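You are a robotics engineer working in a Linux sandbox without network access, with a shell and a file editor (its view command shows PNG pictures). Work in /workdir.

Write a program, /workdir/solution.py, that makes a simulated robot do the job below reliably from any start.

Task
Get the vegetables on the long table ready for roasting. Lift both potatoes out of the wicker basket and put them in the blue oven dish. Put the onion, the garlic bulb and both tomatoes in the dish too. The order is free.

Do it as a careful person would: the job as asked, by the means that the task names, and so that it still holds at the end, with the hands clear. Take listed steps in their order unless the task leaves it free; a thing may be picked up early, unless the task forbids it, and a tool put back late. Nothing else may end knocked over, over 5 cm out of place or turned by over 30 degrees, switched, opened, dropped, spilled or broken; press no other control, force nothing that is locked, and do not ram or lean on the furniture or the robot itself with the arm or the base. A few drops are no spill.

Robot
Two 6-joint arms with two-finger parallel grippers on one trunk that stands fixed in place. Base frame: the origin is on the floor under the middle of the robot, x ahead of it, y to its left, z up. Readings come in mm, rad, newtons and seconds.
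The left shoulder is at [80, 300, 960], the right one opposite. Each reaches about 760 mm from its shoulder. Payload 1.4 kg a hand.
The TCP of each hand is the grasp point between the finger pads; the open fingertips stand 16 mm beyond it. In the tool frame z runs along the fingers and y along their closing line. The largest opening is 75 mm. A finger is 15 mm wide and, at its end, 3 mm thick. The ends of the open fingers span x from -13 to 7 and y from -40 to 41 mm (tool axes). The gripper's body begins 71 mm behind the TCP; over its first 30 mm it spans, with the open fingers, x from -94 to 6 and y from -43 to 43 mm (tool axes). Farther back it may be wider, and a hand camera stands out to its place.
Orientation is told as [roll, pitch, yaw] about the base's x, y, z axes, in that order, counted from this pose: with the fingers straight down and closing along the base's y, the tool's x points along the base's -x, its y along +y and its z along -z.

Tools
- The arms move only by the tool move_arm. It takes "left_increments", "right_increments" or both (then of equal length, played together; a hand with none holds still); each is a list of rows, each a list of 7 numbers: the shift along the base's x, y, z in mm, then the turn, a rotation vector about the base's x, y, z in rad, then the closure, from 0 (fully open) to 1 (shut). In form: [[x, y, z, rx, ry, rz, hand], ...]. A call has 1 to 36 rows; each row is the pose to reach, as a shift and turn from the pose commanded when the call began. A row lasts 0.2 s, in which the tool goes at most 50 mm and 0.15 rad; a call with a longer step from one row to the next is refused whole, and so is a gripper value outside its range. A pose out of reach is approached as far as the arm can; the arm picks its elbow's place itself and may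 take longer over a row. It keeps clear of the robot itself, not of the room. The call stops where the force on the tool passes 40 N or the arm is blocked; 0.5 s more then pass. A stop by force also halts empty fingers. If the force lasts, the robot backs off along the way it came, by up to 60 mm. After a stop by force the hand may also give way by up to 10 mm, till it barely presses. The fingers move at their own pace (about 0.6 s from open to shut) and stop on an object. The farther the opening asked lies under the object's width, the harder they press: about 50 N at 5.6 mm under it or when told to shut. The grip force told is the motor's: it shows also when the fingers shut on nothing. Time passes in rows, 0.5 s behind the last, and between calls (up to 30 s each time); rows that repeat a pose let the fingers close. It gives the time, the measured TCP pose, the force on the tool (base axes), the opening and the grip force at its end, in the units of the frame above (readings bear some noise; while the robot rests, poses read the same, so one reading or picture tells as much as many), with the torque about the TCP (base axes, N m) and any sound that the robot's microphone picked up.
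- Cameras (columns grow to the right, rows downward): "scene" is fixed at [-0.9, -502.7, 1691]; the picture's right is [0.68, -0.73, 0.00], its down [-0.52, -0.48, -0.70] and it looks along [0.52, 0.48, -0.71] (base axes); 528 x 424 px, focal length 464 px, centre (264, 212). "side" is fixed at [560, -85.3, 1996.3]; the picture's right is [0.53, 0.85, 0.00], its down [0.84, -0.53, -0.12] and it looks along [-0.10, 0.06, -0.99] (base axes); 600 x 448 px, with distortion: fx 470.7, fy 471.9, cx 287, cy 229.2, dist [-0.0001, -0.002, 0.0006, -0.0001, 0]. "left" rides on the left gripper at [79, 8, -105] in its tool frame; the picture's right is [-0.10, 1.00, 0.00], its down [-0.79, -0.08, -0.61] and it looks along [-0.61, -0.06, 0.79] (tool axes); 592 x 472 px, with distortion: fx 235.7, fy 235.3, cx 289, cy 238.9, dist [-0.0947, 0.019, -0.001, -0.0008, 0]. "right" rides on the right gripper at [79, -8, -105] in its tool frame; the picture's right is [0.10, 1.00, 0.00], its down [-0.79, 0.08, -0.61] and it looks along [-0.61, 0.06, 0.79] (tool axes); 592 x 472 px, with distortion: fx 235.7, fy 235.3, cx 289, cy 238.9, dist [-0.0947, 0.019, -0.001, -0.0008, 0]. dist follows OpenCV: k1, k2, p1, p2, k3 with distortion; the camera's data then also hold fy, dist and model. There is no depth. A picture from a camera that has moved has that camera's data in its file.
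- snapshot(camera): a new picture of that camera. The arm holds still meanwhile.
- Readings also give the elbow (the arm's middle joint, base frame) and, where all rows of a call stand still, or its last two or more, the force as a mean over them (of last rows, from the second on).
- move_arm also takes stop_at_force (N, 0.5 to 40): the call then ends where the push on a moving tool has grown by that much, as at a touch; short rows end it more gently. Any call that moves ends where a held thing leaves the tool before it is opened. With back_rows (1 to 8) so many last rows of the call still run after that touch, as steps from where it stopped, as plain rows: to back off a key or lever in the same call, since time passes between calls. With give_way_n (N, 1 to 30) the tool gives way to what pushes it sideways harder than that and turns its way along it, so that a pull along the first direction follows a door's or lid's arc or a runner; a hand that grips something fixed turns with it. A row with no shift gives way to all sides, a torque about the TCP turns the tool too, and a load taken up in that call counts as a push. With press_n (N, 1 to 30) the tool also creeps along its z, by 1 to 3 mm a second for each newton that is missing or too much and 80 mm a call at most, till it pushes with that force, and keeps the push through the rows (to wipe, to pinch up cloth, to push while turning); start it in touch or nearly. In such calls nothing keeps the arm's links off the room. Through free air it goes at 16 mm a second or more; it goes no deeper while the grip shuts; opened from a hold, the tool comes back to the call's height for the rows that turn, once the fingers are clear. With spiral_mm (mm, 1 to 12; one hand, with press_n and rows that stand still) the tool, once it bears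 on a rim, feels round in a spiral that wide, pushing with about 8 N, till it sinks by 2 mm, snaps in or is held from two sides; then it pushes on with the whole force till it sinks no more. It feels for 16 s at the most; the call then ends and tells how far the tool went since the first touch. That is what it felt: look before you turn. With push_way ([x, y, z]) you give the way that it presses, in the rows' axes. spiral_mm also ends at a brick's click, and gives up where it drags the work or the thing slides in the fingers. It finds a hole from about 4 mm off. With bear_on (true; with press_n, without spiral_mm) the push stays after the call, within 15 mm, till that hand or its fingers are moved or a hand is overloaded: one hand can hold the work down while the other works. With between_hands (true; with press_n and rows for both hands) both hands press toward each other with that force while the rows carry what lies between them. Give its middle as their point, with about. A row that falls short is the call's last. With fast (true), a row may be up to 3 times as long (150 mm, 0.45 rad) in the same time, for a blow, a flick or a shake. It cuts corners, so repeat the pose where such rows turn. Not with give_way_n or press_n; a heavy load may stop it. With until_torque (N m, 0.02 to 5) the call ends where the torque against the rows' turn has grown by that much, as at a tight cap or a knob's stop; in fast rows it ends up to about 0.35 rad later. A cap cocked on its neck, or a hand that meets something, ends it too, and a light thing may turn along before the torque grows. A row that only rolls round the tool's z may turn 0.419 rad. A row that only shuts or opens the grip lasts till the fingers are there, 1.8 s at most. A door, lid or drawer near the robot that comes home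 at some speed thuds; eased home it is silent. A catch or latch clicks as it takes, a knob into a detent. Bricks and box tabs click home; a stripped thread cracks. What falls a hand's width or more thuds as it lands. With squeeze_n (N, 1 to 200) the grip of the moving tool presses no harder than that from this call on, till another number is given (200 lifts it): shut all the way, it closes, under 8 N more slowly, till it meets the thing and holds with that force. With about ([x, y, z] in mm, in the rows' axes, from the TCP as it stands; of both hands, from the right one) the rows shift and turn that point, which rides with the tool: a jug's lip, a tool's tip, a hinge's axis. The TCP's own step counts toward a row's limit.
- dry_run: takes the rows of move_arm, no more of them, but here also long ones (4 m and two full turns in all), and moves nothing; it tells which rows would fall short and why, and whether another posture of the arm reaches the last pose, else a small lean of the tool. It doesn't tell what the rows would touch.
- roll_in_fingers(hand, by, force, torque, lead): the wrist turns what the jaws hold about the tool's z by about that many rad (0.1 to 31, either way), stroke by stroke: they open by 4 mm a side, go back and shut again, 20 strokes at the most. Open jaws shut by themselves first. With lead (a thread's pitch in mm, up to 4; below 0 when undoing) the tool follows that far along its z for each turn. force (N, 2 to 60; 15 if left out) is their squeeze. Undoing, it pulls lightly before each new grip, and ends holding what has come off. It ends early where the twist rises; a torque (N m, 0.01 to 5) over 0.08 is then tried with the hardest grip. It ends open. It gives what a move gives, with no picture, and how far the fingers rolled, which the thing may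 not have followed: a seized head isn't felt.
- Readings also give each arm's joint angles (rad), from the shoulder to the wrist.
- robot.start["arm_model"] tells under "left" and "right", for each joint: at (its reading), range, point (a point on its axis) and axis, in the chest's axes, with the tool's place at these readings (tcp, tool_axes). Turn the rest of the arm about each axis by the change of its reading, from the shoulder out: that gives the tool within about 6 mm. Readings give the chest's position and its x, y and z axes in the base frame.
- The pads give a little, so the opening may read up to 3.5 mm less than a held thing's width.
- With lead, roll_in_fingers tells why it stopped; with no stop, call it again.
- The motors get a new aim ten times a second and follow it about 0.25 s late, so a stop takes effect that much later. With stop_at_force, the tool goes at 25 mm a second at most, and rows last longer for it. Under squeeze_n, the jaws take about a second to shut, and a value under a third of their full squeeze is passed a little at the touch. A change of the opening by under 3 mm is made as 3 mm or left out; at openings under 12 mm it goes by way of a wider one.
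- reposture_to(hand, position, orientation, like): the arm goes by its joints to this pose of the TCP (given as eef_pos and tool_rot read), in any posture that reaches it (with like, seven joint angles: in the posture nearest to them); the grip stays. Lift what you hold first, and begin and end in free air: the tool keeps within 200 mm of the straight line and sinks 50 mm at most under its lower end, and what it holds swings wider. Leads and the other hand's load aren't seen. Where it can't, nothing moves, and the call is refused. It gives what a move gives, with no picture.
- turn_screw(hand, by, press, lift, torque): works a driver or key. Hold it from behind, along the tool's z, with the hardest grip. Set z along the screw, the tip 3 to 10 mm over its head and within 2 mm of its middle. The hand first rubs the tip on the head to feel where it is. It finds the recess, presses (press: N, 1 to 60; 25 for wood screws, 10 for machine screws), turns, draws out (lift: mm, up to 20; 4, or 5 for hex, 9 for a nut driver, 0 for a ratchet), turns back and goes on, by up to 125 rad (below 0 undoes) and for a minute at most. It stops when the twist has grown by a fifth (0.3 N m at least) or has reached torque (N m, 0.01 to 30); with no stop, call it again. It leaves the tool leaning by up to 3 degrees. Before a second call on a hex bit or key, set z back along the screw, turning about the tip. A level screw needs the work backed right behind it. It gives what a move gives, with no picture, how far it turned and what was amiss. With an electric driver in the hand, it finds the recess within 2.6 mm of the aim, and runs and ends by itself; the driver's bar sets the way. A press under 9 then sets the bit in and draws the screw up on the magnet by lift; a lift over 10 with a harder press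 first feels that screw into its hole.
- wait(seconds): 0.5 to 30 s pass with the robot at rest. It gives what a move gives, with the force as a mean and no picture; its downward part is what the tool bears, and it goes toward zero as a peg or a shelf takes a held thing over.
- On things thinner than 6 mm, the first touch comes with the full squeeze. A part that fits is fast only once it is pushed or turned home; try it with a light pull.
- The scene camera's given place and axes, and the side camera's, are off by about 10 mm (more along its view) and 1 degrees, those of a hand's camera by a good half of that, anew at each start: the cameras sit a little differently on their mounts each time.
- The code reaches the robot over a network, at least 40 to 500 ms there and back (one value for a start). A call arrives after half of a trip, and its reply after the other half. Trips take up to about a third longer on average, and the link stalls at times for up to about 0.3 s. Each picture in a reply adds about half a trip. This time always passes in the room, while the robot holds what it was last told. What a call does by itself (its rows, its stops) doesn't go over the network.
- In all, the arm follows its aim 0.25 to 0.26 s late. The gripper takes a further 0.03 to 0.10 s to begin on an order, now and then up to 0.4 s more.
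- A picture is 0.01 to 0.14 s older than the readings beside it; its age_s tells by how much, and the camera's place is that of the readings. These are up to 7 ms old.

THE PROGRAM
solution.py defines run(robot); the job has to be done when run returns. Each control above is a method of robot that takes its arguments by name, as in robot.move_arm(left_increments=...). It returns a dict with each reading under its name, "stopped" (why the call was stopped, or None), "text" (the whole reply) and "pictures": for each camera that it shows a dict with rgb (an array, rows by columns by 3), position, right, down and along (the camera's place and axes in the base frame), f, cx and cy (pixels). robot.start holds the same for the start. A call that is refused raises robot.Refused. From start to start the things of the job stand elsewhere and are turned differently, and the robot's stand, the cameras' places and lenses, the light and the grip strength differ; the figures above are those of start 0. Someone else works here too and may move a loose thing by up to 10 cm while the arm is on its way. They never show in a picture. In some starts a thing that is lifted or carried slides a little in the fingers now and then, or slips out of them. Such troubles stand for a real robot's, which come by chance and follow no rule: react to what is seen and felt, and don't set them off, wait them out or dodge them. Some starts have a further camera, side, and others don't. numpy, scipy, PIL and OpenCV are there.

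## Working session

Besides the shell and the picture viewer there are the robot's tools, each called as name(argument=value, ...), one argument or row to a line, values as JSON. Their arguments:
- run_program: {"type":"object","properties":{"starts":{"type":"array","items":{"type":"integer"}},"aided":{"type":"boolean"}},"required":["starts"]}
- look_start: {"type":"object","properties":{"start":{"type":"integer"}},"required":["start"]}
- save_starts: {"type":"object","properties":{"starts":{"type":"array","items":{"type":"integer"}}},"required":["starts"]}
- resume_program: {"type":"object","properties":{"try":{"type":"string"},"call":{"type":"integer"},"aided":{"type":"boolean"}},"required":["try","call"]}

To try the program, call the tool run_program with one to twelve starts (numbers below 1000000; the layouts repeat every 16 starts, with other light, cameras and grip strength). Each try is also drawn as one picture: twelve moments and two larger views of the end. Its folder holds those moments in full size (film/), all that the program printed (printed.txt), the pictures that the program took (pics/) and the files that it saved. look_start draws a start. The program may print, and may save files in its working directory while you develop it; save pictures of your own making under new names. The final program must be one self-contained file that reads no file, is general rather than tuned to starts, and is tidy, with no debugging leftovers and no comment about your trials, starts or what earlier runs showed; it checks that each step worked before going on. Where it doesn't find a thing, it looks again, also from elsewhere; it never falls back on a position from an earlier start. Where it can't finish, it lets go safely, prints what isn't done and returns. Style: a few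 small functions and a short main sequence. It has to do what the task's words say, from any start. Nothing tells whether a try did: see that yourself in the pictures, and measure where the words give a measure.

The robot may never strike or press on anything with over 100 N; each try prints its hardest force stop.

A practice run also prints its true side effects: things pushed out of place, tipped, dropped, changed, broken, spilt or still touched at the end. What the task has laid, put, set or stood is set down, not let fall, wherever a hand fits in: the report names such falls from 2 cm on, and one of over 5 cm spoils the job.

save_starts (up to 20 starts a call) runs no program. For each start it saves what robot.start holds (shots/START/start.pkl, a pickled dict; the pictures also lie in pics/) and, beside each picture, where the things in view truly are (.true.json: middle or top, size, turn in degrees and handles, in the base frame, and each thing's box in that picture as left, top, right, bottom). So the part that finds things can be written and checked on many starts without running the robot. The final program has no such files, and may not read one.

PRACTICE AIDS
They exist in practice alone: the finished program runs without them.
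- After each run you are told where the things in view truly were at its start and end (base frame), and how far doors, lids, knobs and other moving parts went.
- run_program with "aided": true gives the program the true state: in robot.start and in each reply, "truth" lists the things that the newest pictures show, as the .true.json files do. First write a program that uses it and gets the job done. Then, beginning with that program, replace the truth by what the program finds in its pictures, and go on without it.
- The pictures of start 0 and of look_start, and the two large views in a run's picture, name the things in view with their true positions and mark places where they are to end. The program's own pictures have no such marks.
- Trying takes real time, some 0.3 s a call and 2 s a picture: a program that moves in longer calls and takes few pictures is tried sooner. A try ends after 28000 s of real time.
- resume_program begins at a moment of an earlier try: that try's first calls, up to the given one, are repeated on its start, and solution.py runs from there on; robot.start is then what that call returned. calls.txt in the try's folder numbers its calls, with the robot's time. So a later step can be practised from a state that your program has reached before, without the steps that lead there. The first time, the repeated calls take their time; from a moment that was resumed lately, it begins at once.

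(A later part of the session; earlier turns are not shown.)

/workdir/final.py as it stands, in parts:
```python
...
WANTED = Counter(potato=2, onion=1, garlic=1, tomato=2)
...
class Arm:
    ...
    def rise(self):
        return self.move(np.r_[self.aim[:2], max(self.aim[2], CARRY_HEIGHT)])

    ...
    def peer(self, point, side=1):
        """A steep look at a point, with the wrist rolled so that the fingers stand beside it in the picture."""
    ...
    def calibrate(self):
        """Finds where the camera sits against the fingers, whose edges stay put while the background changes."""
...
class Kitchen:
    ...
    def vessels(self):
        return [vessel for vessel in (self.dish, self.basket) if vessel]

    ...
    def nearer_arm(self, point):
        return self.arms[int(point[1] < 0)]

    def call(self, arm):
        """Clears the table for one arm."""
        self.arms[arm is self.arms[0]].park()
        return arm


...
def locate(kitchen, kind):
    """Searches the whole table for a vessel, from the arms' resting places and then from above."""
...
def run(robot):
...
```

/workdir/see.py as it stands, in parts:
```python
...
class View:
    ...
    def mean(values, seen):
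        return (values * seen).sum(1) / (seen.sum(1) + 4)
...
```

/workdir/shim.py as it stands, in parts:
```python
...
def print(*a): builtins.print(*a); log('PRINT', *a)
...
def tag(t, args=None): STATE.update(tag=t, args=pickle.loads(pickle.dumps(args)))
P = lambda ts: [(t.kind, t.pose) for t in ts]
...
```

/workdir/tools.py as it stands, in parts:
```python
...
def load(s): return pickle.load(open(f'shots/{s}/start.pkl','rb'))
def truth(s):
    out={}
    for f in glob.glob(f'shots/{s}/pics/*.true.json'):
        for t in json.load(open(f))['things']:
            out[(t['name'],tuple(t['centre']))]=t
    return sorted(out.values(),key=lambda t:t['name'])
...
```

View /workdir/v/a.png

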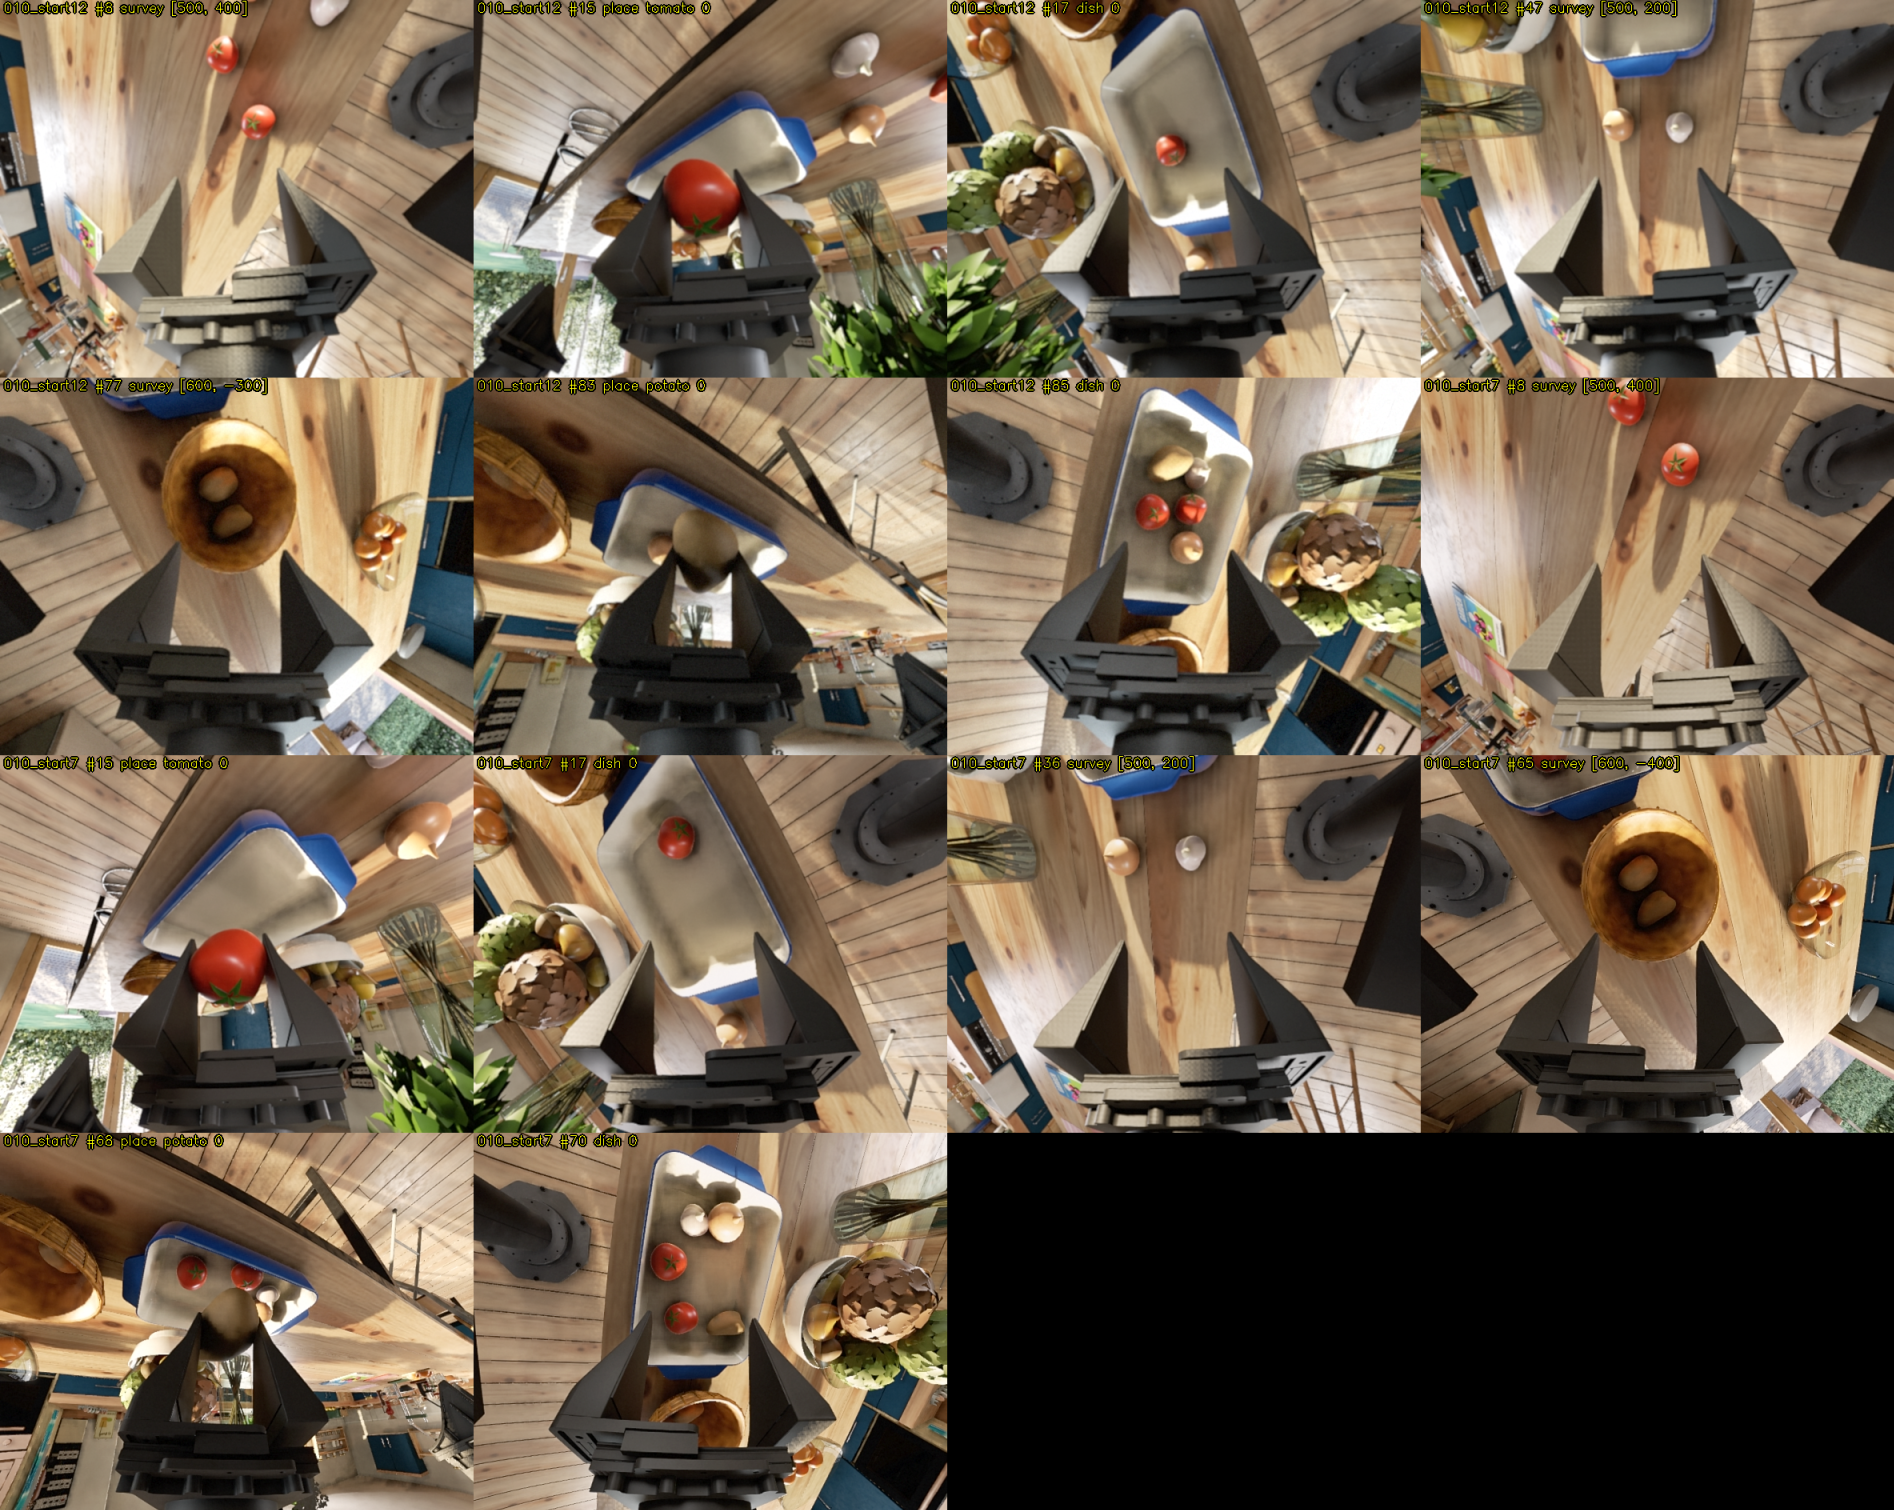

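```bash
cd /workdir && for s in 12 7; do grep -E 'DOWN|!!|refit|choose_spot|  pick \[' runs/010_start$s/log.txt | cut -c1-170; done; python - <<'E'
from tools import *
print([(t['name'],t['size'],t['foot_top_z']) for t in truth(0) if 'basket' in t['name']])
R=pickle.load(open('ves0.pkl','rb'))+pickle.load(open('ves1.pkl','rb'))
for key in sorted({r[2:5] for r in R}):
    print(key,np.mean([r[6] for r in R if r[2:5]==key],0),[ (run[-2:],round(np.mean([r[6][2] for r in R if r[2:5]==key and r[0]==run]))) for run in sorted({r[0] for r in R if r[2:5]==key})])
E
grep 'look #' runs/010_start7/log.txt | awk '{print $NF}' | sort | uniq -c
```

```text
   pick [-6.2 -0.   2.9] (1.2s)
   refit True dish [536.  -26.6 955.6] s0.00 err [-4.   3.4 -9.4] (1.4s)
   choose_spot [ 45.   -0.1 -54. ] cost 43 lean 40 (0.8s)
   DOWN tomato true z above rest 5 vs planned in dish [-19.    9.1] in tool [ -3.9  -4.9 -12.4]
   refit True dish [537.  -34.1 956.2] s0.00 err [-3.  -4.1 -8.8] (1.0s)
   pick [-6.6 -0.   4. ] (0.6s)
   refit True dish [536.1 -26.3 953.2] s0.00 err [ -3.9   3.7 -11.8] (1.3s)
   choose_spot [-30.1 -14.8 -54. ] cost 12 lean 28 (0.9s)
   DOWN tomato true z above rest 2 vs planned in dish [-13.9   4.8] in tool [-4.  -3.6 -7. ]
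   refit True dish [536.8 -33.2 955.6] s0.00 err [-3.2 -3.2 -9.4] (1.6s)
   pick [-4.8 -0.   4.4] (0.7s)
   refit True dish [535.5 -27.4 957. ] s0.00 err [-4.5  2.6 -8. ] (1.3s)
   choose_spot [ 44.6 -45.4 -54. ] cost 26 lean 46 (0.8s)
   DOWN onion true z above rest 9 vs planned in dish [-14.6   2.4] in tool [-14.8  -4.3 -10.3]
   refit True dish [537.2 -33.9 955.9] s0.00 err [-2.8 -3.9 -9.1] (1.6s)
     glide left [ 360.6  184.3 1095.4] err [65.8 62.  23.7] rot [  47.7  -29.1 -136. ] F [3.9, 0.9, 3.6] w 62.9 t 435.1  !! REACH
     glide left [ 360.6  184.3 1095.4] err [65.9 62.9 23.7] rot [  47.6  -29.1 -135.7] F [2.7, 0.5, 1.3] w 62.9 t 436.1  !! REACH
     glide left [ 360.6  184.3 1095.4] err [65.1 64.  23.2] rot [  47.3  -29.  -135.6] F [1.1, -0.7, 0.6] w 62.9 t 437.1  !! REACH
   pick [-9.1  0.  11.1] (1.8s)
   refit True dish [534.8 -23.7 947.4] s0.00 err [ -5.2   6.3 -17.6] (1.6s)
   choose_spot [ 16.6  74.7 -54. ] cost 20 lean 24 (0.6s)
   DOWN garlic true z above rest 9 vs planned in dish [-18.6  13.3] in tool [-4.5 -3.6 -6.8]
   refit True dish [536.5 -33.8 955.6] s0.00 err [-3.5 -3.8 -9.4] (1.7s)
   refit True basket [ 553.2 -315.8  988.2] s0.00 err [-6.8 14.2  0.2] (0.5s)
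   refit True basket [ 578.  -342.7  990.4] s0.00 err [ 18.  -12.7   2.4] (0.4s)
     grip 0 0.0 18.3 !! stopped in row 1 (right hand): the held thing left the tool; the commanded pose is now the measured one
   refit True basket [ 554.2 -315.   988.4] s0.00 err [-5.8 15.   0.4] (0.4s)
   refit True basket [ 559.1 -326.8  994.4] s0.00 err [-0.9  3.2  6.4] (0.4s)
   pick [-1.6 -0.   9.8] (0.8s)
   refit True dish [538.1 -27.3 958.1] s0.00 err [-1.9  2.7 -6.9] (1.4s)
   choose_spot [-31.3  74.5 -54. ] cost 11 lean 29 (0.5s)
   DOWN potato true z above rest 4 vs planned in dish [-6.7 -0.5] in tool [ 3.8  0.6 12.7]
   refit True dish [551. -30. 956.] s0.00 err [11.  0. -9.] (1.6s)
   refit True basket [ 551.1 -317.6  986. ] s0.00 err [-8.9 13.4 -2. ] (0.5s)
   refit True basket [ 563.8 -324.9  995.4] s0.00 err [3.8 6.1 7.4] (0.4s)
   pick [-4.1 -0.   5.1] (0.7s)
   refit True dish [538.3 -26.9 960.4] s0.00 err [-1.7  3.1 -4.6] (1.5s)
   choose_spot [-28.9 -75.4 -54. ] cost 5 lean 13 (0.3s)
   DOWN potato true z above rest 4 vs planned in dish [-16.1   2.4] in tool [9.3 0.2 9.8]
   refit True dish [550.4 -29.1 955.6] s0.00 err [10.4  0.9 -9.4] (1.5s)
   pick [-8.2 -0.  -2.2] (1.2s)
   refit True dish [539.5 -91.3 981.9] s0.00 err [ -0.5 -11.3  16.9] (1.5s)
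   choose_spot [-26.8 -76.2 -54. ] cost 171 lean 51 (1.1s)
   DOWN tomato true z above rest 4 vs planned in dish [1.8 5.2] in tool [ 8.5 19.9 10.6]
   refit True dish [534.4 -85.5 981.1] s0.00 err [-5.6 -5.5 16.1] (1.2s)
   pick [-2.2  0.  -1.5] (1.0s)
   refit True dish [534.5 -87.7 976.4] s0.00 err [-5.5 -7.7 11.4] (1.4s)
   choose_spot [-29.9  -1.7 -54. ] cost 27 lean 38 (1.0s)
   DOWN tomato true z above rest 2 vs planned in dish [-6.1 11.7] in tool [14.6 17.4  5.3]
   refit True dish [541.2 -85.  981.6] s0.00 err [ 1.2 -5.  16.6] (1.4s)
     glide left [553.2 533.4 898.8] err [ 4.7  0.5 36.6] rot [ 1.9 -3.5  0.3] F [11.4, 4.5, 4.4] w 74.5 t 232.0 !! stopped in row 7 (left hand): the force on the tool pas
   pick [-3.2  0.   1.3] (0.8s)
   refit True dish [ 561.8 -111.5  918.9] s0.00 err [ 21.8 -31.5 -46.1] (1.5s)
   choose_spot [ 23.5  91.9 -54. ] cost 22 lean 38 (0.8s)
   refit True dish [ 538.4 -100.6  933.9] s0.00 err [ -1.6 -20.6 -31.1] (1.5s)
   choose_spot [ 45.9 -12.1 -54. ] cost 27 lean 51 (0.8s)
   refit True dish [541.  -91.5 979.5] s0.00 err [  1.  -11.5  14.5] (1.5s)
   choose_spot [ 26.   91.2 -54. ] cost 24 lean 38 (0.8s)
   DOWN onion true z above rest 2 vs planned in dish [-3.  -1.2] in tool [13.6  3.8  7.3]
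   refit True dish [533.3 -86.5 980.7] s0.00 err [-6.7 -6.5 15.7] (1.6s)
   pick [-1.2  0.   6.2] (2.0s)
   refit True dish [611.9 -67.3 895.5] s0.00 err [ 71.9  12.7 -69.5] (1.5s)
   choose_spot [-87.6 -49.5 -54. ] cost 73 lean 38 (0.6s)
   refit True dish [547.6 -87.2 973.6] s0.00 err [ 7.6 -7.2  8.6] (1.5s)
   choose_spot [-48.3  72.9 -54. ] cost 25 lean 28 (0.7s)
   DOWN garlic true z above rest 9 vs planned in dish [3.3 9.1] in tool [ 0.8 17.1 11.3]
   refit True dish [541.5 -85.  981.5] s0.00 err [ 1.5 -5.  16.5] (1.6s)
   refit True basket [ 550.  -374.7  995.9] s0.00 err [-10.    5.3   7.9] (0.6s)
   refit True basket [ 560.7 -380.5 1007.2] s0.00 err [ 0.7 -0.5 19.2] (0.5s)
   pick [-3.6  0.   7.4] (0.8s)
   refit True dish [543.5 -74.  963.1] s0.00 err [ 3.5  6.  -1.9] (1.5s)
   choose_spot [ 47.3 -88.8 -54. ] cost 17 lean 25 (0.7s)
   DOWN potato true z above rest 4 vs planned in dish [9.7 8.8] in tool [-5.2  0.  20.9]
   refit True dish [539.1 -82.8 957.1] s0.00 err [-0.9 -2.8 -7.9] (1.6s)
   refit True basket [ 550.9 -373.4  994.9] s0.00 err [-10.1   7.6   6.9] (0.6s)
   refit True basket [ 561.3 -382.3  999.5] s0.00 err [ 0.3 -1.3 11.5] (0.4s)
   pick [-4.1 -0.   4.6] (0.7s)
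   refit True dish [542.7 -72.4 963.5] s0.00 err [ 2.7  7.6 -1.5] (1.5s)
   choose_spot [ 15.    0.6 -54. ] cost 9 lean 25 (0.5s)
   DOWN potato true z above rest 2 vs planned in dish [4.  2.4] in tool [ 3.8 -4.  16.3]
   refit True dish [549.6 -76.4 960.2] s0.00 err [ 9.6  3.6 -4.8] (1.6s)
[('fruit basket', [208.0, 203.0, 87.0], [905.0, 992.0])]
('basket', 'right', 'basket') [-4.347  2.596 11.998  0.    -0.708 -0.822] [('10', 5), ('11', 5), ('t4', 12), ('t5', 25), ('t6', 10), ('t7', 13), ('t8', 10), ('t9', 12)]
('dish', 'left', 'dish') [ 1.171  0.013 -0.103  0.941 -0.12  -0.598] [('t0', 4), ('t2', 6), ('t3', -3), ('10', -1), ('11', 17), ('t4', 2), ('t5', -20), ('t6', 1), ('t7', 26), ('t8', -8), ('t9', -5)]
('dish', 'right', 'dish') [ 1.758  3.485 -0.284  0.329  0.213 -1.37 ] [('t0', -11), ('t2', -4), ('t3', 10), ('10', -10), ('11', -7), ('t4', -1), ('t5', 13), ('t6', -3), ('t7', 4), ('t8', -4), ('t9', 1)]
('survey', 'left', 'dish') [ 6.354  3.348 -3.259  9.385  0.364  0.1  ] [('t0', -3), ('t2', 20), ('t3', -6), ('10', 4), ('11', 5), ('t4', 5), ('t5', 1), ('t6', -31), ('t7', -11), ('t8', -8), ('t9', -11)]
('survey', 'right', 'basket') [-3.15  -3.004  8.17   0.    -0.181  0.994] [('t0', -4), ('t2', 1), ('t3', 17), ('10', -7), ('11', 2), ('t4', 8), ('t5', 30), ('t6', -3), ('t7', 24), ('t8', 5), ('t9', 11)]
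('survey', 'right', 'dish') [-4.069 -5.45  -1.404 -0.096 -1.032  0.2  ] [('t0', -13), ('t2', -12), ('t3', 10), ('10', -3), ('11', -8), ('t4', -7), ('t5', 13), ('t6', 4), ('t7', -15), ('t8', 9), ('t9', 5)]
     46 1.4
      8 1.5
      1 10.6
      1 11.5
     11 2.8
      8 2.9
      1 7.5
      1 7.8
```

```bash
cd /workdir && cat final.py shim.py > solution.py && cat >> solution.py <<'E'
def fill_dish(kitchen):
    for arm in kitchen.arms: arm.rise()
    for arm in kitchen.arms: arm.calibrate()
    kitchen.dish, kitchen.basket = locate(kitchen, "dish"), locate(kitchen, "basket")
    for side,pts in ((1,[(520,460),(520,300),(520,140),kitchen.basket.centre,(520,-520)]),(-1,[kitchen.basket.centre,(520,200),(520,380)])):
        for p in pts:
            p=np.array(p);tag('survey',(P(kitchen.vessels()),p,dict(WANTED),side));kitchen.call(kitchen.nearer_arm(p)).peer(p,side)
E
```

```text
(no output)
```

run_program(
  starts=[13,14,15,16,17,18,19,20,21,22,25,27],
  aided=true,
)

```text
start 13: the program ran to its end; ended at 104 s after 52 calls; force stops 0; side effects: none; picture: runs/011_start13/film.png
truly, at the start (base frame, mm): potato middle [558.0, -299.0, 933.0], turned 176.0 degrees; oven dish middle [540.0, -30.0, 935.0], turned -90.0 degrees; potato middle [561.0, -362.0, 934.0], turned 177.0 degrees; onion middle [600.0, 220.0, 932.0], turned 180.0 degrees; garlic bulb middle [480.0, 220.0, 925.0], turned 180.0 degrees; tomato middle [533.0, 358.0, 928.0], turned 103.0 degrees; tomato middle [416.0, 446.0, 928.0], turned 104.0 degrees; fruit basket middle [560.0, -330.0, 948.0], turned 180.0 degrees
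truly, at the end (base frame, mm): potato middle [558.0, -299.0, 933.0], turned 176.0 degrees; oven dish middle [540.0, -30.0, 935.0], turned -90.0 degrees; potato middle [561.0, -362.0, 934.0], turned 177.0 degrees; onion middle [600.0, 220.0, 932.0], turned 180.0 degrees; garlic bulb middle [480.0, 220.0, 925.0], turned 180.0 degrees; tomato middle [533.0, 358.0, 928.0], turned 103.0 degrees; tomato middle [416.0, 446.0, 928.0], turned 104.0 degrees; fruit basket middle [560.0, -330.0, 948.0], turned 180.0 degrees
Not done; not seen in the dish: potato, potato, onion, garlic, tomato, tomato.

start 14: the program ran to its end; ended at 90 s after 52 calls; force stops 0; side effects: none; picture: runs/011_start14/film.png
truly, at the start (base frame, mm): potato middle [558.0, -349.0, 933.0], turned 176.0 degrees; oven dish middle [540.0, -80.0, 935.0], turned -90.0 degrees; potato middle [561.0, -412.0, 934.0], turned 177.0 degrees; onion middle [600.0, 170.0, 932.0], turned 180.0 degrees; garlic bulb middle [480.0, 170.0, 925.0], turned 180.0 degrees; tomato middle [504.0, 369.0, 928.0], turned -136.0 degrees; tomato middle [487.0, 242.0, 928.0], turned 70.0 degrees; fruit basket middle [560.0, -380.0, 948.0], turned 180.0 degrees
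truly, at the end (base frame, mm): potato middle [558.0, -349.0, 933.0], turned 176.0 degrees; oven dish middle [540.0, -80.0, 935.0], turned -90.0 degrees; potato middle [561.0, -412.0, 934.0], turned 177.0 degrees; onion middle [600.0, 170.0, 932.0], turned 180.0 degrees; garlic bulb middle [480.0, 170.0, 925.0], turned 180.0 degrees; tomato middle [504.0, 369.0, 928.0], turned -136.0 degrees; tomato middle [487.0, 242.0, 928.0], turned 70.0 degrees; fruit basket middle [560.0, -380.0, 948.0], turned 180.0 degrees; kiwi middle [787.0, -169.0, 1025.0], turned -43.0 degrees
Not done; not seen in the dish: potato, potato, onion, garlic, tomato, tomato.

start 15: the program ran to its end; ended at 95 s after 53 calls; force stops 0; side effects: none; picture: runs/011_start15/film.png
truly, at the start (base frame, mm): potato middle [558.0, -299.0, 933.0], turned 176.0 degrees; oven dish middle [540.0, -30.0, 935.0], turned -90.0 degrees; potato middle [561.0, -362.0, 934.0], turned 177.0 degrees; onion middle [600.0, 220.0, 932.0], turned 180.0 degrees; garlic bulb middle [480.0, 220.0, 925.0], turned 180.0 degrees; tomato middle [540.0, 313.0, 928.0], turned -1.0 degrees; tomato middle [487.0, 447.0, 928.0], turned -145.0 degrees; fruit basket middle [560.0, -330.0, 948.0], turned 180.0 degrees
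truly, at the end (base frame, mm): potato middle [558.0, -299.0, 933.0], turned 176.0 degrees; oven dish middle [540.0, -30.0, 935.0], turned -90.0 degrees; potato middle [561.0, -362.0, 934.0], turned 177.0 degrees; onion middle [600.0, 220.0, 932.0], turned 180.0 degrees; garlic bulb middle [480.0, 220.0, 925.0], turned 180.0 degrees; tomato middle [540.0, 313.0, 928.0], turned -1.0 degrees; tomato middle [487.0, 447.0, 928.0], turned -145.0 degrees; fruit basket middle [560.0, -330.0, 948.0], turned 180.0 degrees
Not done; not seen in the dish: potato, potato, onion, garlic, tomato, tomato.

start 16: the program ran to its end; ended at 96 s after 53 calls; force stops 0; side effects: none; picture: runs/011_start16/film.png
truly, at the start (base frame, mm): potato middle [608.0, -349.0, 933.0], turned 176.0 degrees; oven dish middle [590.0, -80.0, 935.0], turned -90.0 degrees; potato middle [611.0, -412.0, 934.0], turned 177.0 degrees; onion middle [650.0, 170.0, 932.0], turned 180.0 degrees; garlic bulb middle [530.0, 170.0, 925.0], turned 180.0 degrees; tomato middle [600.0, 396.0, 928.0], turned -2.0 degrees; tomato middle [505.0, 245.0, 928.0], turned -56.0 degrees; fruit basket middle [610.0, -380.0, 948.0], turned 180.0 degrees
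truly, at the end (base frame, mm): potato middle [608.0, -349.0, 933.0], turned 176.0 degrees; oven dish middle [590.0, -80.0, 935.0], turned -90.0 degrees; potato middle [611.0, -412.0, 934.0], turned 177.0 degrees; onion middle [650.0, 170.0, 932.0], turned 180.0 degrees; garlic bulb middle [530.0, 170.0, 925.0], turned 180.0 degrees; tomato middle [600.0, 396.0, 928.0], turned -2.0 degrees; tomato middle [505.0, 245.0, 928.0], turned -56.0 degrees; fruit basket middle [610.0, -380.0, 948.0], turned 180.0 degrees
Not done; not seen in the dish: potato, potato, onion, garlic, tomato, tomato.

start 17: the program ran to its end; ended at 95 s after 53 calls; force stops 0; side effects: none; picture: runs/011_start17/film.png
truly, at the start (base frame, mm): potato middle [508.0, -299.0, 933.0], turned 176.0 degrees; oven dish middle [490.0, -30.0, 935.0], turned -90.0 degrees; potato middle [511.0, -362.0, 934.0], turned 177.0 degrees; onion middle [550.0, 220.0, 932.0], turned 180.0 degrees; garlic bulb middle [430.0, 220.0, 925.0], turned 180.0 degrees; tomato middle [448.0, 416.0, 928.0], turned -173.0 degrees; tomato middle [485.0, 318.0, 928.0], turned 124.0 degrees; fruit basket middle [510.0, -330.0, 948.0], turned 180.0 degrees
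truly, at the end (base frame, mm): potato middle [508.0, -299.0, 933.0], turned 176.0 degrees; oven dish middle [490.0, -30.0, 935.0], turned -90.0 degrees; potato middle [511.0, -362.0, 934.0], turned 177.0 degrees; onion middle [550.0, 220.0, 932.0], turned 180.0 degrees; garlic bulb middle [430.0, 220.0, 925.0], turned 180.0 degrees; tomato middle [448.0, 416.0, 928.0], turned -173.0 degrees; tomato middle [485.0, 318.0, 928.0], turned 124.0 degrees; fruit basket middle [510.0, -330.0, 948.0], turned 180.0 degrees; kiwi middle [737.0, -119.0, 1025.0], turned -43.0 degrees; apple middle [722.0, -67.0, 1007.0], turned -73.0 degrees
Not done; not seen in the dish: potato, potato, onion, garlic, tomato, tomato.

start 18: the program ran to its end; ended at 99 s after 55 calls; force stops 0; side effects: none; picture: runs/011_start18/film.png
truly, at the start (base frame, mm): potato middle [558.0, -299.0, 933.0], turned 176.0 degrees; oven dish middle [540.0, -30.0, 935.0], turned -90.0 degrees; potato middle [561.0, -362.0, 934.0], turned 177.0 degrees; onion middle [600.0, 220.0, 932.0], turned 180.0 degrees; garlic bulb middle [480.0, 220.0, 925.0], turned 180.0 degrees; tomato middle [523.0, 434.0, 928.0], turned 25.0 degrees; tomato middle [414.0, 202.0, 928.0], turned 90.0 degrees; fruit basket middle [560.0, -330.0, 948.0], turned 180.0 degrees
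truly, at the end (base frame, mm): potato middle [558.0, -299.0, 933.0], turned 176.0 degrees; oven dish middle [540.0, -30.0, 935.0], turned -90.0 degrees; potato middle [561.0, -362.0, 934.0], turned 177.0 degrees; onion middle [600.0, 220.0, 932.0], turned 180.0 degrees; garlic bulb middle [480.0, 220.0, 925.0], turned 180.0 degrees; tomato middle [523.0, 434.0, 928.0], turned 25.0 degrees; tomato middle [414.0, 202.0, 928.0], turned 90.0 degrees; fruit basket middle [560.0, -330.0, 948.0], turned 180.0 degrees
Not done; not seen in the dish: potato, potato, onion, garlic, tomato, tomato.

start 19: the program ran to its end; ended at 88 s after 51 calls; force stops 0; side effects: none; picture: runs/011_start19/film.png
truly, at the start (base frame, mm): potato middle [508.0, -299.0, 933.0], turned 176.0 degrees; oven dish middle [490.0, -30.0, 935.0], turned -90.0 degrees; potato middle [511.0, -362.0, 934.0], turned 177.0 degrees; onion middle [550.0, 220.0, 932.0], turned 180.0 degrees; garlic bulb middle [430.0, 220.0, 925.0], turned 180.0 degrees; tomato middle [499.0, 416.0, 928.0], turned -129.0 degrees; tomato middle [430.0, 299.0, 928.0], turned 158.0 degrees; fruit basket middle [510.0, -330.0, 948.0], turned 180.0 degrees
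truly, at the end (base frame, mm): potato middle [508.0, -299.0, 933.0], turned 176.0 degrees; oven dish middle [490.0, -30.0, 935.0], turned -90.0 degrees; potato middle [511.0, -362.0, 934.0], turned 177.0 degrees; onion middle [550.0, 220.0, 932.0], turned 180.0 degrees; garlic bulb middle [430.0, 220.0, 925.0], turned 180.0 degrees; tomato middle [499.0, 416.0, 928.0], turned -129.0 degrees; tomato middle [430.0, 299.0, 928.0], turned 158.0 degrees; fruit basket middle [510.0, -330.0, 948.0], turned 180.0 degrees; kiwi middle [737.0, -119.0, 1025.0], turned -43.0 degrees; apple middle [722.0, -67.0, 1007.0], turned -73.0 degrees
Not done; not seen in the dish: potato, potato, onion, garlic, tomato, tomato.

start 20: the program ran to its end; ended at 98 s after 54 calls; force stops 0; side effects: none; picture: runs/011_start20/film.png
truly, at the start (base frame, mm): potato middle [508.0, -249.0, 933.0], turned 176.0 degrees; oven dish middle [490.0, 20.0, 935.0], turned -90.0 degrees; potato middle [511.0, -312.0, 934.0], turned 177.0 degrees; onion middle [504.0, 306.0, 932.0], turned -177.0 degrees; garlic bulb middle [430.0, 270.0, 925.0], turned 180.0 degrees; tomato middle [494.0, 471.0, 928.0], turned 48.0 degrees; tomato middle [398.0, 500.0, 928.0], turned -64.0 degrees; fruit basket middle [510.0, -280.0, 948.0], turned 180.0 degrees
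truly, at the end (base frame, mm): potato middle [508.0, -249.0, 933.0], turned 176.0 degrees; oven dish middle [490.0, 20.0, 935.0], turned -90.0 degrees; potato middle [511.0, -312.0, 934.0], turned 177.0 degrees; onion middle [504.0, 306.0, 932.0], turned -177.0 degrees; garlic bulb middle [430.0, 270.0, 925.0], turned 180.0 degrees; tomato middle [494.0, 471.0, 928.0], turned 48.0 degrees; tomato middle [398.0, 500.0, 928.0], turned -64.0 degrees; fruit basket middle [510.0, -280.0, 948.0], turned 180.0 degrees; kiwi middle [737.0, -69.0, 1025.0], turned -43.0 degrees; artichoke middle [737.0, 40.0, 1087.0], turned -112.0 degrees
Not done; not seen in the dish: potato, potato, onion, garlic, tomato, tomato.

start 21: the program ran to its end; ended at 100 s after 51 calls; force stops 0; side effects: none; picture: runs/011_start21/film.png
truly, at the start (base frame, mm): potato middle [608.0, -249.0, 933.0], turned 176.0 degrees; oven dish middle [590.0, 20.0, 935.0], turned -90.0 degrees; potato middle [611.0, -312.0, 934.0], turned 177.0 degrees; onion middle [650.0, 270.0, 932.0], turned 180.0 degrees; garlic bulb middle [530.0, 270.0, 925.0], turned 180.0 degrees; tomato middle [564.0, 384.0, 928.0], turned 123.0 degrees; tomato middle [519.0, 478.0, 928.0], turned 99.0 degrees; fruit basket middle [610.0, -280.0, 948.0], turned 180.0 degrees
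truly, at the end (base frame, mm): potato middle [608.0, -249.0, 933.0], turned 176.0 degrees; oven dish middle [590.0, 20.0, 935.0], turned -90.0 degrees; potato middle [611.0, -312.0, 934.0], turned 177.0 degrees; onion middle [650.0, 270.0, 932.0], turned 180.0 degrees; garlic bulb middle [530.0, 270.0, 925.0], turned 180.0 degrees; tomato middle [564.0, 384.0, 928.0], turned 123.0 degrees; tomato middle [519.0, 478.0, 928.0], turned 99.0 degrees; fruit basket middle [610.0, -280.0, 948.0], turned 180.0 degrees
Not done; not seen in the dish: potato, potato, onion, garlic, tomato, tomato.

start 22: the program ran to its end; ended at 105 s after 54 calls; force stops 0; side effects: none; picture: runs/011_start22/film.png
truly, at the start (base frame, mm): potato middle [608.0, -349.0, 933.0], turned 176.0 degrees; oven dish middle [590.0, -80.0, 935.0], turned -90.0 degrees; potato middle [611.0, -412.0, 934.0], turned 177.0 degrees; onion middle [650.0, 170.0, 932.0], turned 180.0 degrees; garlic bulb middle [530.0, 170.0, 925.0], turned 180.0 degrees; tomato middle [606.0, 347.0, 928.0], turned 88.0 degrees; tomato middle [497.0, 398.0, 928.0], turned -95.0 degrees; fruit basket middle [610.0, -380.0, 948.0], turned 180.0 degrees
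truly, at the end (base frame, mm): potato middle [608.0, -349.0, 933.0], turned 176.0 degrees; oven dish middle [590.0, -80.0, 935.0], turned -90.0 degrees; potato middle [611.0, -412.0, 934.0], turned 177.0 degrees; onion middle [650.0, 170.0, 932.0], turned 180.0 degrees; garlic bulb middle [530.0, 170.0, 925.0], turned 180.0 degrees; tomato middle [606.0, 347.0, 928.0], turned 88.0 degrees; tomato middle [497.0, 398.0, 928.0], turned -95.0 degrees; fruit basket middle [610.0, -380.0, 948.0], turned 180.0 degrees
Not done; not seen in the dish: potato, potato, onion, garlic, tomato, tomato.

start 25: the program ran to its end; ended at 94 s after 53 calls; force stops 0; side effects: none; picture: runs/011_start25/film.png
truly, at the start (base frame, mm): potato middle [558.0, -249.0, 933.0], turned 176.0 degrees; oven dish middle [540.0, 20.0, 935.0], turned -90.0 degrees; potato middle [561.0, -312.0, 934.0], turned 177.0 degrees; onion middle [520.0, 365.0, 932.0], turned -12.0 degrees; garlic bulb middle [480.0, 270.0, 925.0], turned 180.0 degrees; tomato middle [600.0, 380.0, 928.0], turned -180.0 degrees; tomato middle [472.0, 476.0, 928.0], turned 18.0 degrees; fruit basket middle [560.0, -280.0, 948.0], turned 180.0 degrees
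truly, at the end (base frame, mm): potato middle [558.0, -249.0, 933.0], turned 176.0 degrees; oven dish middle [540.0, 20.0, 935.0], turned -90.0 degrees; potato middle [561.0, -312.0, 934.0], turned 177.0 degrees; onion middle [520.0, 365.0, 932.0], turned -12.0 degrees; garlic bulb middle [480.0, 270.0, 925.0], turned 180.0 degrees; tomato middle [600.0, 380.0, 928.0], turned -180.0 degrees; tomato middle [472.0, 476.0, 928.0], turned 18.0 degrees; fruit basket middle [560.0, -280.0, 948.0], turned 180.0 degrees
Not done; not seen in the dish: potato, potato, onion, garlic, tomato, tomato.

start 27: the program ran to its end; ended at 99 s after 52 calls; force stops 0; side effects: none; picture: runs/011_start27/film.png
truly, at the start (base frame, mm): potato middle [608.0, -349.0, 933.0], turned 176.0 degrees; oven dish middle [590.0, -80.0, 935.0], turned -90.0 degrees; potato middle [611.0, -412.0, 934.0], turned 177.0 degrees; onion middle [650.0, 170.0, 932.0], turned 180.0 degrees; garlic bulb middle [530.0, 170.0, 925.0], turned 180.0 degrees; tomato middle [547.0, 298.0, 928.0], turned -102.0 degrees; tomato middle [473.0, 387.0, 928.0], turned 96.0 degrees; fruit basket middle [610.0, -380.0, 948.0], turned 180.0 degrees
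truly, at the end (base frame, mm): potato middle [608.0, -349.0, 933.0], turned 176.0 degrees; oven dish middle [590.0, -80.0, 935.0], turned -90.0 degrees; potato middle [611.0, -412.0, 934.0], turned 177.0 degrees; onion middle [650.0, 170.0, 932.0], turned 180.0 degrees; garlic bulb middle [530.0, 170.0, 925.0], turned 180.0 degrees; tomato middle [547.0, 298.0, 928.0], turned -102.0 degrees; tomato middle [473.0, 387.0, 928.0], turned 96.0 degrees; fruit basket middle [610.0, -380.0, 948.0], turned 180.0 degrees
Not done; not seen in the dish: potato, potato, onion, garlic, tomato, tomato.
```

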